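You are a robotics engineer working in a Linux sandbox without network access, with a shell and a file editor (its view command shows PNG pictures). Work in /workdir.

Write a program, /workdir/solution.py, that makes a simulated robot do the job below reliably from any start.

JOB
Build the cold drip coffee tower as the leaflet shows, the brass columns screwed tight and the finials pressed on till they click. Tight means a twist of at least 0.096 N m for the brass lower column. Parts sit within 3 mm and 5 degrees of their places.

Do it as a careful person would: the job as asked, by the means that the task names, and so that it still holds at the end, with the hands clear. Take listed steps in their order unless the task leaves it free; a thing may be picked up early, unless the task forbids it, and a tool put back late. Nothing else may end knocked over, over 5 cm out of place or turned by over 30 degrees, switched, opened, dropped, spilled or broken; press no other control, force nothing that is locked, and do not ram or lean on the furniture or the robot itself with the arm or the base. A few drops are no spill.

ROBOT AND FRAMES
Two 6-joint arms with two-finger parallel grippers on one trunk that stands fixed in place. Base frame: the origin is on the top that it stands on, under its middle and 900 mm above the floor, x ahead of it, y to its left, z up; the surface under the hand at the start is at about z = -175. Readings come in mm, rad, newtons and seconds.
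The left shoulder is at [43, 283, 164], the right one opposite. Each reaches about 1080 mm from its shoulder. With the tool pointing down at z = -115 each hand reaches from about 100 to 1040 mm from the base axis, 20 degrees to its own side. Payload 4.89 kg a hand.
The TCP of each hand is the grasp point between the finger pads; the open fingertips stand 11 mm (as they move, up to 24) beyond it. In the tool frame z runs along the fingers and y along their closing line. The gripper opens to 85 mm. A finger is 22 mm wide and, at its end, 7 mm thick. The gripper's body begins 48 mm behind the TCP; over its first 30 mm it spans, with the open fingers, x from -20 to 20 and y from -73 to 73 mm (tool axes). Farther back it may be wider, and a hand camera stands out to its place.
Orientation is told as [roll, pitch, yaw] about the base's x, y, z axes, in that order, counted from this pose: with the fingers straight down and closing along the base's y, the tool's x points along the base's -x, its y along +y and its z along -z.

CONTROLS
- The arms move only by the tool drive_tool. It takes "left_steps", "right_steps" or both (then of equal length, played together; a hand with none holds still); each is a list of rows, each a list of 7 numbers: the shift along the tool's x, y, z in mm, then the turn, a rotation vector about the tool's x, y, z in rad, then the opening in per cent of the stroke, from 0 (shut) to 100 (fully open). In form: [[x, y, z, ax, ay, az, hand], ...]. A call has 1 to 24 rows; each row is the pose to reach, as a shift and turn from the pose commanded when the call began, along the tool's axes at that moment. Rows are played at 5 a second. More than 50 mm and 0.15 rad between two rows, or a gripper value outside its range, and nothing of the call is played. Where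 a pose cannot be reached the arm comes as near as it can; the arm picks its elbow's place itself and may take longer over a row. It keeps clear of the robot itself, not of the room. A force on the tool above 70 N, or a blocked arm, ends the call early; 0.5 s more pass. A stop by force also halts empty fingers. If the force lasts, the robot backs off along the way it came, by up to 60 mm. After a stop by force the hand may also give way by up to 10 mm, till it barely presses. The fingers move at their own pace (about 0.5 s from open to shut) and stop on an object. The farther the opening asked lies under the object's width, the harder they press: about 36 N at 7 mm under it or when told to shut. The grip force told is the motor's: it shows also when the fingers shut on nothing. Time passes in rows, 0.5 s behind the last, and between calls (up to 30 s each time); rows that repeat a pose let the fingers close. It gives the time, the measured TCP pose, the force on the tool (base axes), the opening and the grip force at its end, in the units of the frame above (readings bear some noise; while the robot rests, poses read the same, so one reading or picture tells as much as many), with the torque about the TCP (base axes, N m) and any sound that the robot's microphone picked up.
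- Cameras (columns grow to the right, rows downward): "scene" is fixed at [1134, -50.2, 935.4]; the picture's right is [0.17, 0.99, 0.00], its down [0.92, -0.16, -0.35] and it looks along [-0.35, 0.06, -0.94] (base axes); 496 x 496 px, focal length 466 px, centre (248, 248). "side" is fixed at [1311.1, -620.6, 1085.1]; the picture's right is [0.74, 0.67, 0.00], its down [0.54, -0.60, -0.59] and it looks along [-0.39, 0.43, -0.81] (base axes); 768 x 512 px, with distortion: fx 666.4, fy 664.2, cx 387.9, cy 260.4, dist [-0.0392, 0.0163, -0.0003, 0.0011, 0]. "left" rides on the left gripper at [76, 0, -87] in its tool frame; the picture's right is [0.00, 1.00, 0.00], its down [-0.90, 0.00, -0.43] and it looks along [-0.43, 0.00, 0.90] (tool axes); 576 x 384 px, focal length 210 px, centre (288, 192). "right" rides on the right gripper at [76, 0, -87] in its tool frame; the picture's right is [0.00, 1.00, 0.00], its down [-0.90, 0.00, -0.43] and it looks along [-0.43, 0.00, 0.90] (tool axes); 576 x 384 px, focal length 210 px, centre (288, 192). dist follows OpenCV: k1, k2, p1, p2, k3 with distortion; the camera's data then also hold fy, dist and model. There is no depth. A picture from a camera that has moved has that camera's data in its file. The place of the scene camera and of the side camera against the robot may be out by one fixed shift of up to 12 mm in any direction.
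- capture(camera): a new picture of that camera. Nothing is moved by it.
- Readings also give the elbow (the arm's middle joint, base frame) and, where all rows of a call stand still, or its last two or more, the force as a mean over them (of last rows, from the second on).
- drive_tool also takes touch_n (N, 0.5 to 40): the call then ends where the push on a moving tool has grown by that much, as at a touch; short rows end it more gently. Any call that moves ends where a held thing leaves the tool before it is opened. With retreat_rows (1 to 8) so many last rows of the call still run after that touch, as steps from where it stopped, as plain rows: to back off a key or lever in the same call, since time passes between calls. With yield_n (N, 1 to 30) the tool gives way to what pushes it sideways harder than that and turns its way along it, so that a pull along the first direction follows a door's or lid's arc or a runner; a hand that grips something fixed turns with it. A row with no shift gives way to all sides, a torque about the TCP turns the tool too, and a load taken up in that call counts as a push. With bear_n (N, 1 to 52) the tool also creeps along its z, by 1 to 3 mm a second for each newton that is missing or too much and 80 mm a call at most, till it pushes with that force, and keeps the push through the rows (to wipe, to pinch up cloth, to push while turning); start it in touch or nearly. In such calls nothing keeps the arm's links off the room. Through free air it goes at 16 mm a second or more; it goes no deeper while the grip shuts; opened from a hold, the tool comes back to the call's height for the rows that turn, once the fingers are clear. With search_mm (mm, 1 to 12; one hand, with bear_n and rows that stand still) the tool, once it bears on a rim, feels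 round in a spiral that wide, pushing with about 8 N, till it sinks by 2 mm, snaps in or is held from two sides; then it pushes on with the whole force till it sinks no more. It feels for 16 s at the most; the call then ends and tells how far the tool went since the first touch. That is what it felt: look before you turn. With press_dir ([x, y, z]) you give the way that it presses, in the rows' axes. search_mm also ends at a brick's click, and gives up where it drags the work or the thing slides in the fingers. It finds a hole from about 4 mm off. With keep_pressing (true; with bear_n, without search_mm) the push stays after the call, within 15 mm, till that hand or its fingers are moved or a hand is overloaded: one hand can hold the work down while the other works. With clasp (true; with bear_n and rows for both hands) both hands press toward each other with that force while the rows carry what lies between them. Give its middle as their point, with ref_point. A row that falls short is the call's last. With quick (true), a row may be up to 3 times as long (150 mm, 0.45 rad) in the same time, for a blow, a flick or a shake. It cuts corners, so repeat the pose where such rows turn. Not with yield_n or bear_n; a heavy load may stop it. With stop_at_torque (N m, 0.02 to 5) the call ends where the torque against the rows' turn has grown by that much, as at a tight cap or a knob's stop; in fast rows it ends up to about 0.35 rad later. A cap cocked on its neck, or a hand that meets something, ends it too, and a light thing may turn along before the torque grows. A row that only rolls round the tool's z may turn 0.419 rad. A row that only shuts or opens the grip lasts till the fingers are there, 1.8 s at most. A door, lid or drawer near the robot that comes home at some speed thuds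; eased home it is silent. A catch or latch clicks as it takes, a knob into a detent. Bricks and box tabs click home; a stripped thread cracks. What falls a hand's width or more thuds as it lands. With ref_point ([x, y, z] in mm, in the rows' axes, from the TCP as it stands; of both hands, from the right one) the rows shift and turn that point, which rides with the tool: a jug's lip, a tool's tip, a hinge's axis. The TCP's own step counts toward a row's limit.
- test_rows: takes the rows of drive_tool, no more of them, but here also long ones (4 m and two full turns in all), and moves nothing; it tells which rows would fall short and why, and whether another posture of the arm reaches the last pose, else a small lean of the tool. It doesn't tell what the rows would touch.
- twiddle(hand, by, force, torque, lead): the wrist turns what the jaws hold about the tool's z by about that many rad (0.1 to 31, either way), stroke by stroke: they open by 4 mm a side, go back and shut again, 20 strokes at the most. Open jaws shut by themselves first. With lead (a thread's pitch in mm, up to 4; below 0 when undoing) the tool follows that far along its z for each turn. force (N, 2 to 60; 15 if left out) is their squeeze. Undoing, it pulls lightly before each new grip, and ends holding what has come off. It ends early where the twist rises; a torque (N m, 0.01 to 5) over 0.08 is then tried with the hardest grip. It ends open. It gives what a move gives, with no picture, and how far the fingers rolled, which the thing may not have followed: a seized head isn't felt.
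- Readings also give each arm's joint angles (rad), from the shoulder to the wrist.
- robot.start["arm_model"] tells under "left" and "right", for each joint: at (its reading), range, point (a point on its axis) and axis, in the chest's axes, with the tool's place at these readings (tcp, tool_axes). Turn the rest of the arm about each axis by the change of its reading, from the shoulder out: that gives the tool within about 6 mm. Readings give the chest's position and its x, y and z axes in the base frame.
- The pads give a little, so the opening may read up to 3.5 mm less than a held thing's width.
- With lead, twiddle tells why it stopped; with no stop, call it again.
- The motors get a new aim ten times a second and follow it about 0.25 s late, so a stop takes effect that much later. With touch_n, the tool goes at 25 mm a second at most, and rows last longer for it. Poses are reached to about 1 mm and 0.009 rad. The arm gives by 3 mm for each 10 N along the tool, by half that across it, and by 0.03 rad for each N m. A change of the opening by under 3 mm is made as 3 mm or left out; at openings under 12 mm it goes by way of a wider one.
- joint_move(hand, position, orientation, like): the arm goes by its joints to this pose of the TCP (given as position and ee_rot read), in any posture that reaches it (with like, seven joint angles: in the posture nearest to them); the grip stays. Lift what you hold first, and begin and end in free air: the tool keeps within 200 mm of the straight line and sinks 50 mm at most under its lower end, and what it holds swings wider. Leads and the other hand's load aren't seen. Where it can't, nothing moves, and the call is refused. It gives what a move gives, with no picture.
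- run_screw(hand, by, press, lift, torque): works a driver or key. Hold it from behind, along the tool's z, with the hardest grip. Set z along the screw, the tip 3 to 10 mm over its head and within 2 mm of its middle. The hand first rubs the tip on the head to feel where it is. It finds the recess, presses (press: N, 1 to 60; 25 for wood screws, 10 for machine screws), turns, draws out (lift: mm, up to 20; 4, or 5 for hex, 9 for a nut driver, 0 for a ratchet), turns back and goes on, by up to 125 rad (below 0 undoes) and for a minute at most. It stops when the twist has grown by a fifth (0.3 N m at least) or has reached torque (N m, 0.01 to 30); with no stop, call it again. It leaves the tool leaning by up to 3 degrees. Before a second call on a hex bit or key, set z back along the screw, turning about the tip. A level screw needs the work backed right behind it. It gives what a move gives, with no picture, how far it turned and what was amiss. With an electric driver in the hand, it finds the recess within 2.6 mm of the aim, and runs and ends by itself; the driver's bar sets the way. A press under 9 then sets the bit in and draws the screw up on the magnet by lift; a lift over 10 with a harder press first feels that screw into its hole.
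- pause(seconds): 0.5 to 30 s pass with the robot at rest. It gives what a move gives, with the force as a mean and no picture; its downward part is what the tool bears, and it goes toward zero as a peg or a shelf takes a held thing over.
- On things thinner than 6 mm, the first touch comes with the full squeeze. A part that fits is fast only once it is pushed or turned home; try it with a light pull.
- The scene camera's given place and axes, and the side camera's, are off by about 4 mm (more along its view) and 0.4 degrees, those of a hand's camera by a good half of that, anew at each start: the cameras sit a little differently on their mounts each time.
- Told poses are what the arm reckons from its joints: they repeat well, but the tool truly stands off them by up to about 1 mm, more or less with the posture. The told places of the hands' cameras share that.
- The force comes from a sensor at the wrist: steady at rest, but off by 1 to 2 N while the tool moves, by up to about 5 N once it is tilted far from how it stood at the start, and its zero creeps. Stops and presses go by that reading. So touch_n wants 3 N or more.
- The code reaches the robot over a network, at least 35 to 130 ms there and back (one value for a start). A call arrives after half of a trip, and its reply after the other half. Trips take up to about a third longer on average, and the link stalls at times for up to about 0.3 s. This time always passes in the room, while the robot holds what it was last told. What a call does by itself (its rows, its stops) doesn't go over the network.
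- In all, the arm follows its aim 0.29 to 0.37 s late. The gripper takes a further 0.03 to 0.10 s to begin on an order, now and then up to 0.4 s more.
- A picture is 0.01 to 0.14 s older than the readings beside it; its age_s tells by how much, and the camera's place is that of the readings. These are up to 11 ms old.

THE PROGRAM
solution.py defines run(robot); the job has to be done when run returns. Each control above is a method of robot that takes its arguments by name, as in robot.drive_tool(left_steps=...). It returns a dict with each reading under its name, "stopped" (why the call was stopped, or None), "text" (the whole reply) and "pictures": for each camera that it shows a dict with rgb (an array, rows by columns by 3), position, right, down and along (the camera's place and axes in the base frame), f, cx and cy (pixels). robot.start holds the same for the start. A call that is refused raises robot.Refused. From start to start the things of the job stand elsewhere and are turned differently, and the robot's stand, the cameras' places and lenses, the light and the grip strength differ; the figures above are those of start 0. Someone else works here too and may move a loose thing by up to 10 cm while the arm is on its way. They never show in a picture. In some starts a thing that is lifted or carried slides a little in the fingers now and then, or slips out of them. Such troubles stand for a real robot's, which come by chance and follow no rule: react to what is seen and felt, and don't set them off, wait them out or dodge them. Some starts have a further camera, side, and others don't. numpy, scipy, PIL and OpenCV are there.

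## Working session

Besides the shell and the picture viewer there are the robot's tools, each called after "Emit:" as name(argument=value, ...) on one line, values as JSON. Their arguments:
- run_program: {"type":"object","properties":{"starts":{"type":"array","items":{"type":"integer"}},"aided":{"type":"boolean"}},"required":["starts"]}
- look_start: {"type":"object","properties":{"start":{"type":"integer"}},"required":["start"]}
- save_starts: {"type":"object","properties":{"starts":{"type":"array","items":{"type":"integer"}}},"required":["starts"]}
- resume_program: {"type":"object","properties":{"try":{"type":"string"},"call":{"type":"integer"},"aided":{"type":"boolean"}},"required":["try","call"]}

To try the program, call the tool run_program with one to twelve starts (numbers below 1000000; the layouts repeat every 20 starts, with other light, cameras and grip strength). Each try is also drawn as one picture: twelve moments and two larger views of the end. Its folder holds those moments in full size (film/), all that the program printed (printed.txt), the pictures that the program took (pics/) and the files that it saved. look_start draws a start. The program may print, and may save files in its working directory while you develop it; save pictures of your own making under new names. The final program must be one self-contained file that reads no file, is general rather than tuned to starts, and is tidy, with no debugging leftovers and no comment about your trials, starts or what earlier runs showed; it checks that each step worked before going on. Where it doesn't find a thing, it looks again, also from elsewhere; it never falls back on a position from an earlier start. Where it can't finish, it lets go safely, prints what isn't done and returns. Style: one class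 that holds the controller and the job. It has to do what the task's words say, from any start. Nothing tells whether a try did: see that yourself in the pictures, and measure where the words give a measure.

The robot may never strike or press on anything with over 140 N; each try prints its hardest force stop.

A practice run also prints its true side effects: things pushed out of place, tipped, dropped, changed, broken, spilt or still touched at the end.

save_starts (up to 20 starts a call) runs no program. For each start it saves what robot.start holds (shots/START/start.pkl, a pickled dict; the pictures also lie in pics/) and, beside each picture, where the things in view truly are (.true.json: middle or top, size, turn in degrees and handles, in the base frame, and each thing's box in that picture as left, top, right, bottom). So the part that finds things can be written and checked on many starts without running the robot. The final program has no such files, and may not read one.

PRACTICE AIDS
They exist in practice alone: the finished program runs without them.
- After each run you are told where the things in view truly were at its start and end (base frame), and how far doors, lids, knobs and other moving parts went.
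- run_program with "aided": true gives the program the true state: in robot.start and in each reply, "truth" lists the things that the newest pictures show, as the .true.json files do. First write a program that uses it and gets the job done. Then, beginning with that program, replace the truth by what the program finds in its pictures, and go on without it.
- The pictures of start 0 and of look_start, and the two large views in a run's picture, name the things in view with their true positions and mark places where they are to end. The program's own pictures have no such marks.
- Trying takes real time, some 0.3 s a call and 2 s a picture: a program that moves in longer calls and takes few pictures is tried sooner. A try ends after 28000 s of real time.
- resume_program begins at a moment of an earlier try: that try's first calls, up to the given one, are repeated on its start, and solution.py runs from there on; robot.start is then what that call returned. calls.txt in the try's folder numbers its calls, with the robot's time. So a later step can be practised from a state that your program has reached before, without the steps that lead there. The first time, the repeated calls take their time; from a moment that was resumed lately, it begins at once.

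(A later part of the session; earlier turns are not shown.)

Emit:
run_program(starts=[120,121,122,123,124,125,126,127,128,129,130,131], aided=true)

```text
start 120: the program ran to its end; ended at 1214 s after 481 calls; force stops 0; side effects: none; picture: runs/012_start120/film.png
truly, at the start (base frame, mm): coffee tower base middle [669.0, -48.0, -159.0], turned -40.0 degrees; small coffee carafe middle [641.0, 337.0, -138.0], turned 87.0 degrees; carafe funnel middle [732.0, -371.0, -161.0], turned -78.0 degrees; black upper column middle [675.0, -425.0, -122.0], turned 90.0 degrees; black upper column middle [675.0, -340.0, -122.0], turned 90.0 degrees; black upper column middle [675.0, -255.0, -122.0], turned 90.0 degrees; walnut tower shelf middle [647.0, 197.0, -155.0], turned 87.0 degrees; walnut tower shelf middle [798.0, 298.0, -155.0], turned 87.0 degrees; amber grounds cup middle [716.0, 333.0, -141.0], turned 87.0 degrees; white filter disc middle [820.0, -425.0, -155.0], turned 90.0 degrees; steel drip spreader middle [820.0, -340.0, -159.0], turned 90.0 degrees; blue water chamber middle [775.0, 159.0, -136.0], turned 87.0 degrees; red drip valve middle [848.0, 155.0, -149.0], turned 87.0 degrees; walnut chamber lid middle [820.0, -255.0, -158.0], turned 90.0 degrees; brass lower column middle [605.0, -425.0, -113.0], turned 90.0 degrees; brass lower column middle [605.0, -340.0, -113.0], turned 90.0 degrees
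truly, at the end (base frame, mm): coffee tower base middle [670.0, -48.0, -159.0], turned -40.0 degrees; small coffee carafe middle [669.0, -47.0, -122.0], turned 77.0 degrees; carafe funnel middle [669.0, -47.0, -88.0], turned -53.0 degrees; black upper column middle [691.0, -104.0, -3.0], turned 104.0 degrees; black upper column middle [610.0, -37.0, -3.0], turned 90.0 degrees; black upper column middle [708.0, -2.0, -3.0], turned 100.0 degrees; walnut tower shelf middle [654.0, -44.0, -56.0], turned 80.0 degrees; walnut tower shelf middle [654.0, -45.0, 32.0], turned 80.0 degrees; amber grounds cup middle [669.0, -46.0, -36.0], turned 87.0 degrees; white filter disc middle [670.0, -47.0, -32.0], turned 90.0 degrees; steel drip spreader middle [669.0, -47.0, -1.0], turned 91.0 degrees; blue water chamber middle [775.0, 159.0, -136.0], turned 87.0 degrees; red drip valve middle [848.0, 155.0, -149.0], turned 87.0 degrees; walnut chamber lid middle [820.0, -255.0, -158.0], turned 90.0 degrees; brass lower column middle [690.0, -104.0, -97.0], turned 94.0 degrees; brass lower column middle [611.0, -37.0, -97.0], turned 95.0 degrees
!! layout 0 {1: 0.7, 5: 0.7, 14: 0.6}
!! dropped at [708.4, -1.6, 56.1] call 36
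!! step 1 brass column took 3 attempts
!! dropped at [681.4, -112.9, 14.0] call 162
!! step 5 funnel took 2 attempts
!! dropped at [729.2, -125.0, 104.2] call 343
Stopped: the finial could not be brought to its place. Not fitted: finial, finial, finial, chamber, valve, lid
!! end call 481 sim 1214 real 2210 cpu 509

start 121: the program ran to its end; ended at 1049 s after 406 calls; force stops 0; side effects: none; picture: runs/012_start121/film.png
truly, at the start (base frame, mm): coffee tower base middle [684.0, -48.0, -159.0], turned -22.0 degrees; small coffee carafe middle [611.0, 328.0, -138.0], turned 88.0 degrees; carafe funnel middle [729.0, -420.0, -161.0], turned 137.0 degrees; black upper column middle [675.0, -425.0, -122.0], turned 90.0 degrees; black upper column middle [675.0, -340.0, -122.0], turned 90.0 degrees; black upper column middle [675.0, -255.0, -122.0], turned 90.0 degrees; walnut tower shelf middle [622.0, 188.0, -155.0], turned 88.0 degrees; walnut tower shelf middle [770.0, 293.0, -155.0], turned 88.0 degrees; amber grounds cup middle [686.0, 326.0, -141.0], turned 88.0 degrees; white filter disc middle [820.0, -425.0, -155.0], turned 90.0 degrees; steel drip spreader middle [820.0, -340.0, -159.0], turned 90.0 degrees; blue water chamber middle [751.0, 154.0, -136.0], turned 88.0 degrees; red drip valve middle [824.0, 151.0, -149.0], turned 88.0 degrees; walnut chamber lid middle [820.0, -255.0, -158.0], turned 90.0 degrees; brass lower column middle [605.0, -425.0, -113.0], turned 90.0 degrees; brass lower column middle [605.0, -340.0, -113.0], turned 90.0 degrees
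truly, at the end (base frame, mm): coffee tower base middle [684.0, -48.0, -159.0], turned -23.0 degrees; small coffee carafe middle [683.0, -48.0, -122.0], turned 93.0 degrees; carafe funnel middle [684.0, -47.0, -88.0], turned 172.0 degrees; black upper column middle [675.0, -425.0, -122.0], turned 90.0 degrees; black upper column middle [675.0, -340.0, -122.0], turned 90.0 degrees; black upper column middle [675.0, -255.0, -122.0], turned 90.0 degrees; walnut tower shelf middle [669.0, -49.0, -56.0], turned 97.0 degrees; walnut tower shelf middle [770.0, 293.0, -155.0], turned 88.0 degrees; amber grounds cup middle [684.0, -47.0, -36.0], turned 88.0 degrees; white filter disc middle [542.0, -62.0, -159.0], turned -147.0 degrees; steel drip spreader middle [820.0, -340.0, -159.0], turned 90.0 degrees; blue water chamber middle [751.0, 154.0, -136.0], turned 88.0 degrees; red drip valve middle [824.0, 151.0, -149.0], turned 88.0 degrees; walnut chamber lid middle [820.0, -255.0, -158.0], turned 90.0 degrees; brass lower column middle [719.0, -96.0, -97.0], turned 95.0 degrees; brass lower column middle [624.0, -55.0, -97.0], turned 94.0 degrees
!! layout 1 {2: 0.9, 8: 0.7, 18: 0.7}
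!! dropped at [624.2, -56.0, 62.5] call 55
!! step 2 brass column took 2 attempts
!! dropped at [728.0, -173.3, 71.4] call 198
Stopped: the filter could not be brought to its place. Not fitted: filter, spreader, black column, black column, black column, shelf, finial, finial, finial, chamber, valve, lid
!! end call 406 sim 1049 real 1681 cpu 220

start 122: the program ran to its end; ended at 742 s after 201 calls; force stops 0; side effects: none; picture: runs/012_start122/film.png
truly, at the start (base frame, mm): coffee tower base middle [715.0, -118.0, -159.0], turned 165.0 degrees; small coffee carafe middle [648.0, 239.0, -138.0], turned 88.0 degrees; carafe funnel middle [732.0, -552.0, -161.0], turned 94.0 degrees; black upper column middle [675.0, -525.0, -122.0], turned 90.0 degrees; black upper column middle [675.0, -440.0, -122.0], turned 90.0 degrees; black upper column middle [675.0, -355.0, -122.0], turned 90.0 degrees; walnut tower shelf middle [659.0, 99.0, -155.0], turned 88.0 degrees; walnut tower shelf middle [807.0, 205.0, -155.0], turned 88.0 degrees; amber grounds cup middle [723.0, 237.0, -141.0], turned 88.0 degrees; white filter disc middle [820.0, -525.0, -155.0], turned 90.0 degrees; steel drip spreader middle [820.0, -440.0, -159.0], turned 90.0 degrees; blue water chamber middle [788.0, 65.0, -136.0], turned 88.0 degrees; red drip valve middle [861.0, 63.0, -149.0], turned 88.0 degrees; walnut chamber lid middle [820.0, -355.0, -158.0], turned 90.0 degrees; brass lower column middle [605.0, -525.0, -113.0], turned 90.0 degrees; brass lower column middle [605.0, -440.0, -113.0], turned 90.0 degrees
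truly, at the end (base frame, mm): coffee tower base middle [715.0, -119.0, -159.0], turned 165.0 degrees; small coffee carafe middle [539.0, -182.0, -142.0], turned -94.0 degrees; carafe funnel middle [732.0, -552.0, -161.0], turned 94.0 degrees; black upper column middle [675.0, -525.0, -122.0], turned 90.0 degrees; black upper column middle [675.0, -440.0, -122.0], turned 90.0 degrees; black upper column middle [675.0, -355.0, -122.0], turned 90.0 degrees; walnut tower shelf middle [654.0, 94.0, -155.0], turned 102.0 degrees; walnut tower shelf middle [808.0, 226.0, -155.0], turned 89.0 degrees; amber grounds cup middle [724.0, 257.0, -141.0], turned 89.0 degrees; white filter disc middle [820.0, -525.0, -155.0], turned 90.0 degrees; steel drip spreader middle [820.0, -440.0, -159.0], turned 90.0 degrees; blue water chamber middle [792.0, 85.0, -136.0], turned 89.0 degrees; red drip valve middle [863.0, 47.0, -149.0], turned 89.0 degrees; walnut chamber lid middle [820.0, -355.0, -158.0], turned 90.0 degrees; brass lower column middle [673.0, -77.0, -97.0], turned 97.0 degrees; brass lower column middle [773.0, -103.0, -97.0], turned 95.0 degrees
!! layout 2 {4: 0.7, 10: 0.7, 19: 0.7}
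!! dropped at [702.2, -53.6, 61.4] call 94
Stopped: the carafe cannot be put down. Not fitted: carafe, funnel, shelf, cup, filter, spreader, black column, black column, black column, shelf, finial, finial, finial, chamber, valve, lid
!! end call 201 sim 742 real 1252 cpu 194

start 123: the program ran to its end; ended at 1373 s after 521 calls; force stops 0; side effects: none; picture: runs/012_start123/film.png
truly, at the start (base frame, mm): coffee tower base middle [659.0, -76.0, -159.0], turned 105.0 degrees; small coffee carafe middle [650.0, 345.0, -138.0], turned 85.0 degrees; carafe funnel middle [750.0, -430.0, -161.0], turned 90.0 degrees; black upper column middle [675.0, -425.0, -122.0], turned 90.0 degrees; black upper column middle [675.0, -340.0, -122.0], turned 90.0 degrees; black upper column middle [675.0, -255.0, -122.0], turned 90.0 degrees; walnut tower shelf middle [652.0, 205.0, -155.0], turned 85.0 degrees; walnut tower shelf middle [807.0, 301.0, -155.0], turned 85.0 degrees; amber grounds cup middle [725.0, 339.0, -141.0], turned 85.0 degrees; white filter disc middle [820.0, -425.0, -155.0], turned 90.0 degrees; steel drip spreader middle [820.0, -340.0, -159.0], turned 90.0 degrees; blue water chamber middle [779.0, 163.0, -136.0], turned 85.0 degrees; red drip valve middle [852.0, 156.0, -149.0], turned 85.0 degrees; walnut chamber lid middle [820.0, -255.0, -158.0], turned 90.0 degrees; brass lower column middle [605.0, -425.0, -113.0], turned 90.0 degrees; brass lower column middle [605.0, -340.0, -113.0], turned 90.0 degrees
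truly, at the end (base frame, mm): coffee tower base middle [660.0, -77.0, -159.0], turned 104.0 degrees; small coffee carafe middle [659.0, -77.0, -122.0], turned 100.0 degrees; carafe funnel middle [659.0, -77.0, -88.0], turned 55.0 degrees; black upper column middle [676.0, -19.0, -3.0], turned 80.0 degrees; black upper column middle [702.0, -120.0, -3.0], turned 80.0 degrees; black upper column middle [601.0, -91.0, -3.0], turned 90.0 degrees; walnut tower shelf middle [646.0, -81.0, -56.0], turned 104.0 degrees; walnut tower shelf middle [644.0, -81.0, 32.0], turned 104.0 degrees; amber grounds cup middle [660.0, -77.0, -36.0], turned 86.0 degrees; white filter disc middle [660.0, -77.0, -32.0], turned 90.0 degrees; steel drip spreader middle [660.0, -77.0, -1.0], turned 2.0 degrees; blue water chamber middle [780.0, 163.0, -136.0], turned 85.0 degrees; red drip valve middle [852.0, 156.0, -149.0], turned 85.0 degrees; walnut chamber lid middle [820.0, -255.0, -158.0], turned 90.0 degrees; brass lower column middle [676.0, -19.0, -97.0], turned 96.0 degrees; brass lower column middle [702.0, -120.0, -97.0], turned 94.0 degrees
!! layout 3 {6: 0.7, 9: 0.7, 15: 0.9}
!! dropped at [643.0, 6.0, 19.4] call 130
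!! step 6 shelf took 2 attempts
!! dropped at [711.0, -164.7, 62.6] call 205
!! step 9 spreader took 3 attempts
!! dropped at [701.7, -120.4, 116.8] call 370
Stopped: the finial could not be brought to its place. Not fitted: finial, finial, chamber, valve, lid
!! end call 521 sim 1373 real 2245 cpu 348

start 124: the program ran to its end; ended at 2508 s after 1018 calls; force stops 0; side effects: none; picture: runs/012_start124/film.png
truly, at the start (base frame, mm): coffee tower base middle [730.0, -69.0, -159.0], turned 106.0 degrees; small coffee carafe middle [622.0, 329.0, -138.0], turned 91.0 degrees; carafe funnel middle [752.0, -451.0, -161.0], turned 75.0 degrees; black upper column middle [675.0, -425.0, -122.0], turned 90.0 degrees; black upper column middle [675.0, -340.0, -122.0], turned 90.0 degrees; black upper column middle [675.0, -255.0, -122.0], turned 90.0 degrees; walnut tower shelf middle [639.0, 189.0, -155.0], turned 91.0 degrees; walnut tower shelf middle [783.0, 301.0, -155.0], turned 91.0 degrees; amber grounds cup middle [697.0, 330.0, -141.0], turned 91.0 degrees; white filter disc middle [820.0, -425.0, -155.0], turned 90.0 degrees; steel drip spreader middle [820.0, -340.0, -159.0], turned 90.0 degrees; blue water chamber middle [770.0, 161.0, -136.0], turned 91.0 degrees; red drip valve middle [843.0, 162.0, -149.0], turned 91.0 degrees; walnut chamber lid middle [820.0, -255.0, -158.0], turned 90.0 degrees; brass lower column middle [605.0, -425.0, -113.0], turned 90.0 degrees; brass lower column middle [605.0, -340.0, -113.0], turned 90.0 degrees
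truly, at the end (base frame, mm): coffee tower base middle [730.0, -69.0, -159.0], turned 106.0 degrees; small coffee carafe middle [728.0, -69.0, -122.0], turned 106.0 degrees; carafe funnel middle [728.0, -69.0, -88.0], turned 79.0 degrees; black upper column middle [745.0, -11.0, -3.0], turned 80.0 degrees; black upper column middle [773.0, -111.0, -3.0], turned 98.0 degrees; black upper column middle [672.0, -86.0, -3.0], turned 90.0 degrees; walnut tower shelf middle [715.0, -74.0, -56.0], turned 106.0 degrees; walnut tower shelf middle [715.0, -73.0, 32.0], turned 105.0 degrees; amber grounds cup middle [729.0, -69.0, -36.0], turned 29.0 degrees; white filter disc middle [728.0, -69.0, -32.0], turned 90.0 degrees; steel drip spreader middle [729.0, -70.0, -1.0], turned 90.0 degrees; blue water chamber middle [770.0, 161.0, -136.0], turned 91.0 degrees; red drip valve middle [843.0, 162.0, -149.0], turned 91.0 degrees; walnut chamber lid middle [820.0, -255.0, -158.0], turned 90.0 degrees; brass lower column middle [745.0, -11.0, -97.0], turned 97.0 degrees; brass lower column middle [773.0, -111.0, -97.0], turned 95.0 degrees
!! layout 4 {7: 0.7, 11: 0.9, 16: 0.4}
!! dropped at [721.7, 30.8, 44.4] call 147
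!! step 7 cup took 7 attempts
!! dropped at [771.7, -111.8, 132.0] call 702
!! step 11 black column took 2 attempts
!! dropped at [732.6, -302.3, 107.5] call 844
Stopped: the finial is not to be found. Not fitted: finial, chamber, valve, lid
!! end call 1018 sim 2508 real 4644 cpu 1345

start 125: the program ran to its end; ended at 938 s after 312 calls; force stops 0; side effects: none; picture: runs/012_start125/film.png
truly, at the start (base frame, mm): coffee tower base middle [779.0, -84.0, -159.0], turned -79.0 degrees; small coffee carafe middle [616.0, 337.0, -138.0], turned 85.0 degrees; carafe funnel middle [754.0, -431.0, -161.0], turned 92.0 degrees; black upper column middle [679.0, -429.0, -122.0], turned 92.0 degrees; black upper column middle [676.0, -344.0, -122.0], turned 92.0 degrees; black upper column middle [673.0, -259.0, -122.0], turned 92.0 degrees; walnut tower shelf middle [618.0, 196.0, -155.0], turned 85.0 degrees; walnut tower shelf middle [772.0, 293.0, -155.0], turned 85.0 degrees; amber grounds cup middle [691.0, 330.0, -141.0], turned 85.0 degrees; white filter disc middle [824.0, -424.0, -155.0], turned 92.0 degrees; steel drip spreader middle [821.0, -339.0, -159.0], turned 92.0 degrees; blue water chamber middle [745.0, 154.0, -136.0], turned 85.0 degrees; red drip valve middle [818.0, 148.0, -149.0], turned 85.0 degrees; walnut chamber lid middle [818.0, -254.0, -158.0], turned 92.0 degrees; brass lower column middle [609.0, -431.0, -113.0], turned 92.0 degrees; brass lower column middle [606.0, -346.0, -113.0], turned 92.0 degrees
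truly, at the end (base frame, mm): coffee tower base middle [779.0, -84.0, -159.0], turned -79.0 degrees; small coffee carafe middle [778.0, -84.0, -122.0], turned 96.0 degrees; carafe funnel middle [778.0, -84.0, -88.0], turned 142.0 degrees; black upper column middle [759.0, -141.0, -3.0], turned 76.0 degrees; black upper column middle [739.0, -39.0, -3.0], turned 77.0 degrees; black upper column middle [837.0, -72.0, -3.0], turned 92.0 degrees; walnut tower shelf middle [769.0, -72.0, -56.0], turned 41.0 degrees; walnut tower shelf middle [776.0, 108.0, -126.0], turned 33.0 degrees; amber grounds cup middle [779.0, -84.0, -36.0], turned 85.0 degrees; white filter disc middle [778.0, -83.0, -32.0], turned 93.0 degrees; steel drip spreader middle [778.0, -83.0, -1.0], turned 92.0 degrees; blue water chamber middle [744.0, 155.0, -136.0], turned 84.0 degrees; red drip valve middle [806.0, 179.0, -149.0], turned 85.0 degrees; walnut chamber lid middle [818.0, -254.0, -158.0], turned 92.0 degrees; brass lower column middle [760.0, -141.0, -97.0], turned 97.0 degrees; brass lower column middle [739.0, -39.0, -97.0], turned 38.0 degrees
!! layout 5 {1: 'torque', 2: 'unscrew', 13: 0.7, 17: 0.7}
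!! torque0 [0.03, 0.01, 0.01] [-0.003, -0.004, 1.096]
!! torque 0 [0.08, 0.0, -0.16] [-0.003, -0.004, 1.1]
!! torque 1 [0.03, 0.0, -0.17] [-0.004, -0.003, 1.113]
!! torque 2 [0.07, 0.0, -0.16] [-0.003, -0.003, 1.126]
!! torque 3 [0.06, -0.02, -0.15] [-0.003, -0.004, 1.14]
!! torque 4 [0.04, 0.03, -0.16] [-0.004, -0.005, 1.154]
!! torque 5 [0.08, 0.01, -0.15] [-0.003, -0.006, 1.16]
!! torque 6 [0.1, 0.03, -0.13] [-0.003, -0.005, 1.175]
!! torque 7 [0.06, 0.05, -0.13] [-0.004, -0.005, 1.189]
!! torque 8 [0.04, 0.05, -0.14] [-0.002, -0.005, 1.197]
!! torque 9 [0.06, 0.07, -0.11] [-0.002, -0.005, 1.213]
!! torque 10 [0.06, 0.06, -0.13] [-0.002, -0.007, 1.22]
!! torque 11 [0.03, 0.07, -0.12] [-0.002, -0.007, 1.234]
!! dropped at [782.8, 78.3, 104.9] call 293
Stopped: the shelf is not to be found. Not fitted: shelf, finial, finial, finial, chamber, valve, lid
!! end call 312 sim 938 real 1390 cpu 49

start 126: the program ran to its end; ended at 1027 s after 365 calls; force stops 0; side effects: none; picture: runs/012_start126/film.png
truly, at the start (base frame, mm): coffee tower base middle [757.0, -57.0, -159.0], turned 127.0 degrees; small coffee carafe middle [617.0, 346.0, -138.0], turned 90.0 degrees; carafe funnel middle [728.0, -373.0, -161.0], turned 120.0 degrees; black upper column middle [675.0, -425.0, -122.0], turned 90.0 degrees; black upper column middle [675.0, -340.0, -122.0], turned 90.0 degrees; black upper column middle [675.0, -255.0, -122.0], turned 90.0 degrees; walnut tower shelf middle [632.0, 206.0, -155.0], turned 90.0 degrees; walnut tower shelf middle [777.0, 315.0, -155.0], turned 90.0 degrees; amber grounds cup middle [692.0, 345.0, -141.0], turned 90.0 degrees; white filter disc middle [820.0, -425.0, -155.0], turned 90.0 degrees; steel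 drip spreader middle [820.0, -340.0, -159.0], turned 90.0 degrees; blue water chamber middle [762.0, 175.0, -136.0], turned 90.0 degrees; red drip valve middle [835.0, 175.0, -149.0], turned 90.0 degrees; walnut chamber lid middle [820.0, -255.0, -158.0], turned 90.0 degrees; brass lower column middle [605.0, -425.0, -113.0], turned 90.0 degrees; brass lower column middle [605.0, -340.0, -113.0], turned 90.0 degrees
truly, at the end (base frame, mm): coffee tower base middle [757.0, -57.0, -159.0], turned 127.0 degrees; small coffee carafe middle [756.0, -57.0, -122.0], turned 167.0 degrees; carafe funnel middle [757.0, -58.0, -88.0], turned 90.0 degrees; black upper column middle [675.0, -425.0, -122.0], turned 90.0 degrees; black upper column middle [675.0, -340.0, -122.0], turned 90.0 degrees; black upper column middle [675.0, -255.0, -122.0], turned 90.0 degrees; walnut tower shelf middle [755.0, -42.0, -56.0], turned 7.0 degrees; walnut tower shelf middle [777.0, 315.0, -155.0], turned 90.0 degrees; amber grounds cup middle [756.0, -57.0, -36.0], turned 91.0 degrees; white filter disc middle [756.0, -57.0, -32.0], turned 90.0 degrees; steel drip spreader middle [820.0, -340.0, -159.0], turned 90.0 degrees; blue water chamber middle [762.0, 175.0, -136.0], turned 90.0 degrees; red drip valve middle [835.0, 175.0, -149.0], turned 90.0 degrees; walnut chamber lid middle [820.0, -255.0, -158.0], turned 90.0 degrees; brass lower column middle [749.0, 2.0, -97.0], turned 96.0 degrees; brass lower column middle [812.0, -81.0, -97.0], turned 96.0 degrees
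!! layout 6 {1: 'unconfirm', 4: 'unconfirm', 5: 'unconfirm', 6: 'unconfirm', 7: 'unconfirm', 8: 'unconfirm', 9: 'unconfirm', 10: 'unconfirm', 13: 'unconfirm', 14: 'unconfirm', 17: 'unconfirm', 18: 'unconfirm', 19: 'unconfirm'}
!! step 1 brass column took 2 attempts
!! step 4 carafe took 5 attempts
!! step 5 funnel took 2 attempts
!! step 6 shelf took 2 attempts
!! step 7 cup took 2 attempts
Stopped: the filter is not to be found. Not fitted: filter, spreader, black column, black column, black column, shelf, finial, finial, finial, chamber, valve, lid
!! end call 365 sim 1027 real 1812 cpu 338

start 127: the program ran to its end; ended at 1087 s after 479 calls; force stops 0; side effects: none; picture: runs/012_start127/film.png
truly, at the start (base frame, mm): coffee tower base middle [748.0, -54.0, -159.0], turned 54.0 degrees; small coffee carafe middle [632.0, 342.0, -138.0], turned 90.0 degrees; carafe funnel middle [743.0, -451.0, -161.0], turned 151.0 degrees; black upper column middle [675.0, -425.0, -122.0], turned 90.0 degrees; black upper column middle [675.0, -340.0, -122.0], turned 90.0 degrees; black upper column middle [675.0, -255.0, -122.0], turned 90.0 degrees; walnut tower shelf middle [647.0, 202.0, -155.0], turned 90.0 degrees; walnut tower shelf middle [792.0, 313.0, -155.0], turned 90.0 degrees; amber grounds cup middle [707.0, 343.0, -141.0], turned 90.0 degrees; white filter disc middle [820.0, -425.0, -155.0], turned 90.0 degrees; steel drip spreader middle [820.0, -340.0, -159.0], turned 90.0 degrees; blue water chamber middle [777.0, 173.0, -136.0], turned 90.0 degrees; red drip valve middle [850.0, 173.0, -149.0], turned 90.0 degrees; walnut chamber lid middle [820.0, -255.0, -158.0], turned 90.0 degrees; brass lower column middle [605.0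, -425.0, -113.0], turned 90.0 degrees; brass lower column middle [605.0, -340.0, -113.0], turned 90.0 degrees
truly, at the end (base frame, mm): coffee tower base middle [748.0, -54.0, -159.0], turned 54.0 degrees; small coffee carafe middle [748.0, -55.0, -122.0], turned 118.0 degrees; carafe funnel middle [747.0, -54.0, -88.0], turned 175.0 degrees; black upper column middle [803.0, -29.0, -3.0], turned 90.0 degrees; black upper column middle [741.0, -114.0, -3.0], turned 85.0 degrees; black upper column middle [699.0, -19.0, -3.0], turned 85.0 degrees; walnut tower shelf middle [747.0, -69.0, -56.0], turned 174.0 degrees; walnut tower shelf middle [746.0, -69.0, 32.0], turned 174.0 degrees; amber grounds cup middle [748.0, -54.0, -36.0], turned 87.0 degrees; white filter disc middle [749.0, -53.0, -32.0], turned 89.0 degrees; steel drip spreader middle [747.0, -54.0, -1.0], turned 130.0 degrees; blue water chamber middle [748.0, -54.0, 57.0], turned 90.0 degrees; red drip valve middle [748.0, -55.0, 62.0], turned 90.0 degrees; walnut chamber lid middle [748.0, -54.0, 99.0], turned 90.0 degrees; brass lower column middle [802.0, -30.0, -97.0], turned 98.0 degrees; brass lower column middle [741.0, -114.0, -97.0], turned 95.0 degrees
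!! layout 7 {4: 1.0, 5: 1.0, 6: 1.0, 7: 1.0, 8: 1.0, 9: 1.0}
!! dropped at [747.5, -54.3, 53.6] call 108
!! step 4 carafe took 3 attempts
!! dropped at [747.8, -54.3, 10.6] call 132
!! step 5 funnel took 2 attempts
!! dropped at [769.5, -70.6, 23.1] call 156
!! step 6 shelf took 2 attempts
!! dropped at [745.5, -54.5, 46.0] call 196
!! step 7 cup took 2 attempts
!! dropped at [747.5, -53.5, 77.8] call 220
!! step 8 filter took 2 attempts
!! dropped at [745.9, -52.6, 69.1] call 243
!! step 9 spreader took 2 attempts
The tower is built.
!! end call 479 sim 1087 real 1882 cpu 217

start 128: the program ran to its end; ended at 844 s after 337 calls; force stops 0; side effects: none; picture: runs/012_start128/film.png
truly, at the start (base frame, mm): coffee tower base middle [672.0, -100.0, -159.0], turned -54.0 degrees; small coffee carafe middle [621.0, 285.0, -138.0], turned 92.0 degrees; carafe funnel middle [754.0, -483.0, -161.0], turned 92.0 degrees; black upper column middle [679.0, -481.0, -122.0], turned 92.0 degrees; black upper column middle [676.0, -396.0, -122.0], turned 92.0 degrees; black upper column middle [672.0, -311.0, -122.0], turned 92.0 degrees; walnut tower shelf middle [641.0, 146.0, -155.0], turned 92.0 degrees; walnut tower shelf middle [781.0, 261.0, -155.0], turned 92.0 degrees; amber grounds cup middle [696.0, 288.0, -141.0], turned 92.0 degrees; white filter disc middle [824.0, -475.0, -155.0], turned 92.0 degrees; steel drip spreader middle [821.0, -390.0, -159.0], turned 92.0 degrees; blue water chamber middle [772.0, 121.0, -136.0], turned 92.0 degrees; red drip valve middle [845.0, 124.0, -149.0], turned 92.0 degrees; walnut chamber lid middle [817.0, -305.0, -158.0], turned 92.0 degrees; brass lower column middle [609.0, -484.0, -113.0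], turned 92.0 degrees; brass lower column middle [606.0, -399.0, -113.0], turned 92.0 degrees
truly, at the end (base frame, mm): coffee tower base middle [672.0, -101.0, -159.0], turned -53.0 degrees; small coffee carafe middle [671.0, -100.0, -122.0], turned 67.0 degrees; carafe funnel middle [671.0, -101.0, -88.0], turned 127.0 degrees; black upper column middle [679.0, -481.0, -122.0], turned 92.0 degrees; black upper column middle [676.0, -396.0, -122.0], turned 92.0 degrees; black upper column middle [702.0, 4.0, -156.0], turned -68.0 degrees; walnut tower shelf middle [658.0, -95.0, -56.0], turned 66.0 degrees; walnut tower shelf middle [781.0, 261.0, -155.0], turned 92.0 degrees; amber grounds cup middle [673.0, -101.0, -36.0], turned 91.0 degrees; white filter disc middle [672.0, -101.0, -32.0], turned 93.0 degrees; steel drip spreader middle [672.0, -101.0, -1.0], turned 92.0 degrees; blue water chamber middle [772.0, 121.0, -136.0], turned 92.0 degrees; red drip valve middle [845.0, 124.0, -149.0], turned 92.0 degrees; walnut chamber lid middle [817.0, -305.0, -158.0], turned 92.0 degrees; brass lower column middle [679.0, -161.0, -97.0], turned 97.0 degrees; brass lower column middle [617.0, -77.0, -97.0], turned 99.0 degrees
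!! layout 8 {10: 1.0, 13: 1.0, 14: 1.0, 17: 1.0, 18: 1.0, 19: 1.0}
!! dropped at [719.3, -64.8, 96.8] call 199
Stopped: the black column could not be brought to its place. Not fitted: black column, black column, black column, shelf, finial, finial, finial, chamber, valve, lid
!! end call 337 sim 844 real 1344 cpu 165

start 129: the program ran to its end; ended at 729 s after 247 calls; force stops 0; side effects: none; picture: runs/012_start129/film.png
truly, at the start (base frame, mm): coffee tower base middle [708.0, -86.0, -159.0], turned -97.0 degrees; small coffee carafe middle [636.0, 275.0, -138.0], turned 95.0 degrees; carafe funnel middle [745.0, -451.0, -161.0], turned 100.0 degrees; black upper column middle [675.0, -475.0, -122.0], turned 90.0 degrees; black upper column middle [675.0, -390.0, -122.0], turned 90.0 degrees; black upper column middle [675.0, -305.0, -122.0], turned 90.0 degrees; walnut tower shelf middle [663.0, 137.0, -155.0], turned 95.0 degrees; walnut tower shelf middle [797.0, 259.0, -155.0], turned 95.0 degrees; amber grounds cup middle [710.0, 282.0, -141.0], turned 95.0 degrees; white filter disc middle [820.0, -475.0, -155.0], turned 90.0 degrees; steel drip spreader middle [820.0, -390.0, -159.0], turned 90.0 degrees; blue water chamber middle [795.0, 119.0, -136.0], turned 95.0 degrees; red drip valve middle [868.0, 125.0, -149.0], turned 95.0 degrees; walnut chamber lid middle [820.0, -305.0, -158.0], turned 90.0 degrees; brass lower column middle [605.0, -475.0, -113.0], turned 90.0 degrees; brass lower column middle [605.0, -390.0, -113.0], turned 90.0 degrees
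truly, at the end (base frame, mm): coffee tower base middle [708.0, -87.0, -159.0], turned -98.0 degrees; small coffee carafe middle [708.0, -86.0, -122.0], turned 84.0 degrees; carafe funnel middle [708.0, -87.0, -88.0], turned 119.0 degrees; black upper column middle [675.0, -475.0, -122.0], turned 90.0 degrees; black upper column middle [675.0, -390.0, -122.0], turned 90.0 degrees; black upper column middle [675.0, -305.0, -122.0], turned 90.0 degrees; walnut tower shelf middle [698.0, -99.0, -56.0], turned 142.0 degrees; walnut tower shelf middle [798.0, 260.0, -155.0], turned 95.0 degrees; amber grounds cup middle [546.0, -99.0, -144.0], turned 28.0 degrees; white filter disc middle [820.0, -475.0, -155.0], turned 90.0 degrees; steel drip spreader middle [820.0, -390.0, -159.0], turned 90.0 degrees; blue water chamber middle [795.0, 119.0, -136.0], turned 95.0 degrees; red drip valve middle [868.0, 125.0, -149.0], turned 95.0 degrees; walnut chamber lid middle [820.0, -305.0, -158.0], turned 90.0 degrees; brass lower column middle [671.0, -134.0, -97.0], turned 96.0 degrees; brass lower column middle [685.0, -31.0, -97.0], turned 96.0 degrees
!! layout 9 {1: 0.3, 4: 0.3, 5: 0.4, 7: 0.3, 8: 0.4, 9: 0.4}
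!! dropped at [644.6, -252.0, 55.6] call 38
!! step 1 brass column took 2 attempts
!! dropped at [648.8, 209.4, 59.3] call 119
!! step 4 carafe took 2 attempts
!! dropped at [732.5, -318.6, 14.2] call 160
!! step 5 funnel took 2 attempts
!! dropped at [710.8, 214.9, 40.7] call 218
Stopped: the cup cannot be put down. Not fitted: cup, filter, spreader, black column, black column, black column, shelf, finial, finial, finial, chamber, valve, lid
!! end call 247 sim 729 real 1171 cpu 134

start 130: the program ran to its end; ended at 1353 s after 569 calls; force stops 0; side effects: none; picture: runs/012_start130/film.png
truly, at the start (base frame, mm): coffee tower base middle [713.0, -51.0, -159.0], turned 41.0 degrees; small coffee carafe middle [623.0, 324.0, -138.0], turned 93.0 degrees; carafe funnel middle [750.0, -430.0, -161.0], turned 90.0 degrees; black upper column middle [675.0, -425.0, -122.0], turned 90.0 degrees; black upper column middle [675.0, -340.0, -122.0], turned 90.0 degrees; black upper column middle [675.0, -255.0, -122.0], turned 90.0 degrees; walnut tower shelf middle [645.0, 185.0, -155.0], turned 93.0 degrees; walnut tower shelf middle [784.0, 302.0, -155.0], turned 93.0 degrees; amber grounds cup middle [698.0, 328.0, -141.0], turned 93.0 degrees; white filter disc middle [820.0, -425.0, -155.0], turned 90.0 degrees; steel drip spreader middle [820.0, -340.0, -159.0], turned 90.0 degrees; blue water chamber middle [776.0, 161.0, -136.0], turned 93.0 degrees; red drip valve middle [849.0, 164.0, -149.0], turned 93.0 degrees; walnut chamber lid middle [820.0, -255.0, -158.0], turned 90.0 degrees; brass lower column middle [605.0, -425.0, -113.0], turned 90.0 degrees; brass lower column middle [605.0, -340.0, -113.0], turned 90.0 degrees
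truly, at the end (base frame, mm): coffee tower base middle [713.0, -51.0, -159.0], turned 41.0 degrees; small coffee carafe middle [713.0, -51.0, -122.0], turned 102.0 degrees; carafe funnel middle [712.0, -51.0, -88.0], turned 160.0 degrees; black upper column middle [772.0, -40.0, -3.0], turned 90.0 degrees; black upper column middle [693.0, -108.0, -3.0], turned 75.0 degrees; black upper column middle [673.0, -5.0, -3.0], turned 87.0 degrees; walnut tower shelf middle [708.0, -66.0, -56.0], turned 161.0 degrees; walnut tower shelf middle [707.0, -65.0, 32.0], turned 161.0 degrees; amber grounds cup middle [712.0, -51.0, -36.0], turned 92.0 degrees; white filter disc middle [711.0, -50.0, -32.0], turned 90.0 degrees; steel drip spreader middle [712.0, -50.0, -1.0], turned 90.0 degrees; blue water chamber middle [776.0, 161.0, -136.0], turned 93.0 degrees; red drip valve middle [849.0, 164.0, -149.0], turned 93.0 degrees; walnut chamber lid middle [820.0, -255.0, -158.0], turned 90.0 degrees; brass lower column middle [772.0, -40.0, -97.0], turned 96.0 degrees; brass lower column middle [693.0, -107.0, -97.0], turned 96.0 degrees
!! layout 10 {6: 0.3, 10: 0.3, 14: 0.3, 17: 0.3, 18: 0.4, 19: 0.4}
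!! dropped at [656.1, 135.3, 6.8] call 136
!! step 6 shelf took 2 attempts
!! dropped at [677.0, -255.0, 102.5] call 237
!! step 10 black column took 2 attempts
!! dropped at [749.4, -249.9, 64.6] call 330
Stopped: the finial could not be brought to its place. Not fitted: finial, finial, finial, chamber, valve, lid
!! end call 569 sim 1353 real 2045 cpu 226

start 131: the program ran to its end; ended at 496 s after 212 calls; force stops 0; side effects: none; picture: runs/012_start131/film.png
truly, at the start (base frame, mm): coffee tower base middle [775.0, -89.0, -159.0], turned 112.0 degrees; small coffee carafe middle [618.0, 281.0, -138.0], turned 86.0 degrees; carafe funnel middle [725.0, -457.0, -161.0], turned 95.0 degrees; black upper column middle [675.0, -475.0, -122.0], turned 90.0 degrees; black upper column middle [675.0, -390.0, -122.0], turned 90.0 degrees; black upper column middle [675.0, -305.0, -122.0], turned 90.0 degrees; walnut tower shelf middle [623.0, 140.0, -155.0], turned 86.0 degrees; walnut tower shelf middle [775.0, 241.0, -155.0], turned 86.0 degrees; amber grounds cup middle [692.0, 276.0, -141.0], turned 86.0 degrees; white filter disc middle [820.0, -475.0, -155.0], turned 90.0 degrees; steel drip spreader middle [820.0, -390.0, -159.0], turned 90.0 degrees; blue water chamber middle [751.0, 102.0, -136.0], turned 86.0 degrees; red drip valve middle [824.0, 97.0, -149.0], turned 86.0 degrees; walnut chamber lid middle [820.0, -305.0, -158.0], turned 90.0 degrees; brass lower column middle [605.0, -475.0, -113.0], turned 90.0 degrees; brass lower column middle [605.0, -390.0, -113.0], turned 90.0 degrees
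truly, at the end (base frame, mm): coffee tower base middle [775.0, -90.0, -159.0], turned 112.0 degrees; small coffee carafe middle [618.0, 281.0, -138.0], turned 86.0 degrees; carafe funnel middle [725.0, -457.0, -161.0], turned 95.0 degrees; black upper column middle [675.0, -475.0, -122.0], turned 90.0 degrees; black upper column middle [675.0, -390.0, -122.0], turned 90.0 degrees; black upper column middle [675.0, -305.0, -122.0], turned 90.0 degrees; walnut tower shelf middle [623.0, 140.0, -155.0], turned 86.0 degrees; walnut tower shelf middle [775.0, 241.0, -155.0], turned 86.0 degrees; amber grounds cup middle [692.0, 276.0, -141.0], turned 86.0 degrees; white filter disc middle [820.0, -475.0, -155.0], turned 90.0 degrees; steel drip spreader middle [820.0, -390.0, -159.0], turned 90.0 degrees; blue water chamber middle [751.0, 102.0, -136.0], turned 86.0 degrees; red drip valve middle [824.0, 97.0, -149.0], turned 86.0 degrees; walnut chamber lid middle [820.0, -305.0, -158.0], turned 90.0 degrees; brass lower column middle [887.0, -62.0, -166.0], turned -6.0 degrees; brass lower column middle [823.0, -127.0, -97.0], turned 96.0 degrees
!! layout 11 {3: 1.0, 12: 0.5, 15: 0.75, 16: 0.85}
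!! dropped at [781.6, -30.2, 62.4] call 74
Stopped: the brass column could not be brought to its place. Not fitted: brass column, carafe, funnel, shelf, cup, filter, spreader, black column, black column, black column, shelf, finial, finial, finial, chamber, valve, lid
!! end call 212 sim 496 real 722 cpu 97
```

```bash
cd /workdir && cat > dev/sec.sh <<'E'
#!/bin/bash
# sec.sh RUN STEP [maxlines]
awk "/^--- step $2 /{f=1;print;next} /^--- step/{f=0} f" /workdir/runs/$1/debug.txt | grep -v '^      pic\|     press' | sed 's/stopped in row//; s/(right hand)//; s/(left hand)//; s/\.0,/,/g; s/\.0\]/]/g; s/  */ /g' | cut -c1-170 | head -${3:-30}
E
chmod +x dev/sec.sh; dev/sec.sh 012_start131 3 26; echo; dev/sec.sh 012_start128 10 28; echo; dev/sec.sh 012_start120 14 30
```

```text
--- step 3 brass column call 65 t 279.9 real 382 cpu 18
 -- attempt 1 call 65
take brass column [ 604.4 -474.9 -170.5] 0.82 yaw 0.0 lean 0 room 10.0 cost 0.0 None
 width 18.1 None
 held [-0.3 0.2 85.4] was [-0.4 0. 85.4] tilt [ 0. -0. 0.] 0.95 
carry brass column yaw 0.0 room 12.0
 #73 drive_tool ['heard: thud']
!! dropped at [781.6, -30.2, 62.4] call 74
 -- attempt 2 call 76
 hunches [([886, -62, -162], 90, 0.55), ([884, -83, -162], 90, 0.46), ([885, -43, -162], 90, 0.44), ([789, -31, -96], 0, 0.0)]
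 examined brass column [ 886.8 -62.1 -166.2] tilt 90.0 az 84 bottom -174.9 trust 0.67 5 views
take brass column [ 882.2 -119.5 -166.2] 0.68 yaw -1.68 lean 0 room 5.2 cost 33.1 out of reach
 missed [ 40.9 -89.7 181.6] out of reach
 -- attempt 3 call 91
 hunches [([888, -63, -162], 90, 0.66), ([883, -83, -162], 90, 0.53), ([890, -46, -162], 90, 0.32), ([840, -86, -112], 0, 0.28), ([839, -86, -96], 0, 0.26)]
 examined brass column [ 888.4 -62.3 -165.5] tilt 90.0 az 84 bottom -174.3 trust 0.67 5 views
take brass column [ 878.8 -119.7 -165.5] 0.64 yaw -1.67 lean 0 room 7.0 cost 33.1 out of reach
 missed [ 37.4 -123.2 219.1] out of reach
 -- attempt 4 call 106
 hunches [([888, -63, -162], 90, 0.68), ([883, -83, -162], 90, 0.55), ([882, -95, -162], 90, 0.29), ([839, -88, -84], 0, 0.27), ([829, -70, -112], 0, 0.27)]
 examined brass column [ 888.2 -62.5 -164.5] tilt 90.0 az 84 bottom -173.2 trust 0.67 5 views
take brass column [ 882.5 -120.3 -164.5] 0.69 yaw -1.67 lean 9 room 5.6 cost 31.6 out of reach
 missed [ 31.8 -130.9 233.3] out of reach
 -- attempt 5 call 121
 hunches [([885, -63, -162], 90, 0.68), ([884, -84, -162], 90, 0.51), ([882, -97, -162], 90, 0.29), ([835, -77, -84], 0, 0.25), ([882, -50, -112], 0, 0.21)]
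 examined brass column [ 888.5 -62.3 -165.3] tilt 90.0 az 84 bottom -174.1 trust 0.66 5 views

--- step 10 black column call 190 t 551.6 real 756 cpu 23
 -- attempt 1 call 190
take black column [ 672.3 -311.6 -170.6] 0.89 yaw 0.0 lean 0 room 10.0 cost 0.0 None
 width 18.0 None
 held [-0.3 -0.1 71.7] was [-0.2 0. 71.7] tilt [-0. -0. -0.] 0.84 
carry black column yaw 0.09 room 12.0
!! dropped at [719.3, -64.8, 96.8] call 199
 -- attempt 2 call 201
 hunches [([704, 5, -162], 90, 0.59), ([699, -11, -162], 90, 0.49), ([692, -34, -122], 0, 0.48), ([690, -39, -146], 90, 0.47), ([704, 14, -122], 0, 0.45)]
 examined black column [ 702.9 3.7 -155.8] tilt 107.7 az 74 bottom -174.3 trust 0.69 5 views
take black column [ 689.6 -40.5 -141. ] 0.74 yaw 1.28 lean 43 room 10.0 cost 16.9 out of reach
 missed [ 96.5 -8.3 206.4] out of reach
 -- attempt 3 call 216
 hunches [([703, 4, -162], 90, 0.6), ([699, -13, -162], 90, 0.51), ([881, 175, -162], 90, 0.48), ([691, -37, -146], 90, 0.41), ([624, 123, -122], 0, 0.38)]
 examined black column [ 702.5 3.8 -155.5] tilt 108.5 az 74 bottom -174.7 trust 0.69 5 views
take black column [ 689.8 -40.5 -140.1] 0.75 yaw 1.29 lean 26 room 2.1 cost 30.9 out of reach
 missed [117.8 -46.4 253.9] out of reach
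 -- attempt 4 call 231
 hunches [([703, 4, -162], 90, 0.59), ([880, 175, -162], 90, 0.52), ([690, -43, -146], 90, 0.46), ([868, 164, -162], 90, 0.44), ([672, -33, -43], 90, 0.38)]
 examined black column [ 702.7 3.9 -155. ] tilt 108.0 az 74 bottom -173.7 trust 0.69 5 views
take black column [ 689.7 -40.5 -140. ] 0.75 yaw 1.28 lean 26 room 1.9 cost 30.8 out of reach
 missed [117.9 -51.7 266.1] out of reach
 -- attempt 5 call 246
 hunches [([703, 5, -162], 90, 0.56), ([881, 176, -162], 90, 0.47), ([691, -37, -146], 90, 0.44), ([624, 124, -122], 0, 0.36), ([672, -34, -43], 90, 0.34)]
 examined black column [ 702.5 3.8 -155.5] tilt 108.4 az 74 bottom -174.7 trust 0.69 5 views
take black column [ 689.8 -40.2 -140.2] 0.74 yaw 1.29 lean 26 room 2.0 cost 30.9 out of reach
 missed [118.8 -51. 267.6] out of reach
 -- attempt 6 call 261

--- step 14 finial call 333 t 789.0 real 1170 cpu 50
 -- attempt 1 call 334
take finial [ 749.5 -249.6 -170.5] 0.86 yaw -0.79 lean 0 room 10.0 cost 1.6 None
 width 18.9 None
 held [ 0.3 -0.1 29.3] was [ 0. 0. 29.3] tilt [-0. -0. 0.] 0.94 
carry finial yaw 0.0 room 12.0
 #342 drive_tool ['heard: thud']
!! dropped at [729.2, -125, 104.2] call 343
 -- attempt 2 call 345
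 hunches [([810, -10, -160], 133, 0.62), ([805, -13, -160], 180, 0.6), ([808, -11, -161], 90, 0.6), ([809, -12, -160], 0, 0.55), ([640, -102, -160], 180, 0.51)]
 examined finial [ 809.5 -11.5 -169.8] tilt 180.0 az 53 bottom -180.0 trust 0.69 5 views
take finial [ 808.6 -11.4 -159.7] 0.58 yaw 1.34 lean 43 room 10.0 cost 46.5 out of reach
 missed [ 63.4 -51.7 242.8] out of reach
 -- attempt 3 call 360
 hunches [([808, -12, -160], 180, 0.77), ([809, -12, -160], 0, 0.66), ([806, -11, -160], 133, 0.66), ([810, -12, -161], 90, 0.59), ([710, 2, 47], 0, 0.0)]
 examined finial [ 808.8 -11.8 -168.8] tilt 180.0 az -47 bottom -178.9 trust 0.66 5 views
take finial [ 808.7 -11.4 -158.6] 0.66 yaw -1.94 lean 17 room 8.9 cost 51.6 out of reach
 missed [ 68.9 -90. 241.1] out of reach
 -- attempt 4 call 375
 hunches [([809, -11, -160], 180, 0.69), ([806, -11, -160], 133, 0.65), ([809, -11, -160], 0, 0.63), ([810, -11, -161], 90, 0.62), ([711, -4, 47], 0, 0.0)]
 examined finial [ 808.4 -12. -169.1] tilt 180.0 az -12 bottom -179.2 trust 0.66 5 views
take finial [ 808.5 -11.8 -158.9] 0.63 yaw -1.94 lean 9 room 3.5 cost 57.1 out of reach
 missed [ 66.6 -100.2 258.7] out of reach
 -- attempt 5 call 390
 hunches [([808, -11, -160], 180, 0.75), ([809, -11, -160], 0, 0.66), ([806, -11, -160], 133, 0.64), ([810, -12, -161], 90, 0.59), ([710, 3, 47], 0, 0.0)]
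 examined finial [ 809.4 -11.9 -169.7] tilt 180.0 az -4 bottom -179.9 trust 0.62 5 views
take finial [ 808.9 -11.5 -159.6] 0.63 yaw -1.94 lean 9 room 4.1 cost 57.1 out of reach
 missed [ 66.7 -101. 258.7] out of reach
 -- attempt 6 call 405
 hunches [([808, -12, -160], 180, 0.77), ([809, -12, -160], 0, 0.7), ([807, -11, -160], 133, 0.68), ([810, -11, -161], 90, 0.6), ([711, 2, 47], 0, 0.0)]
```

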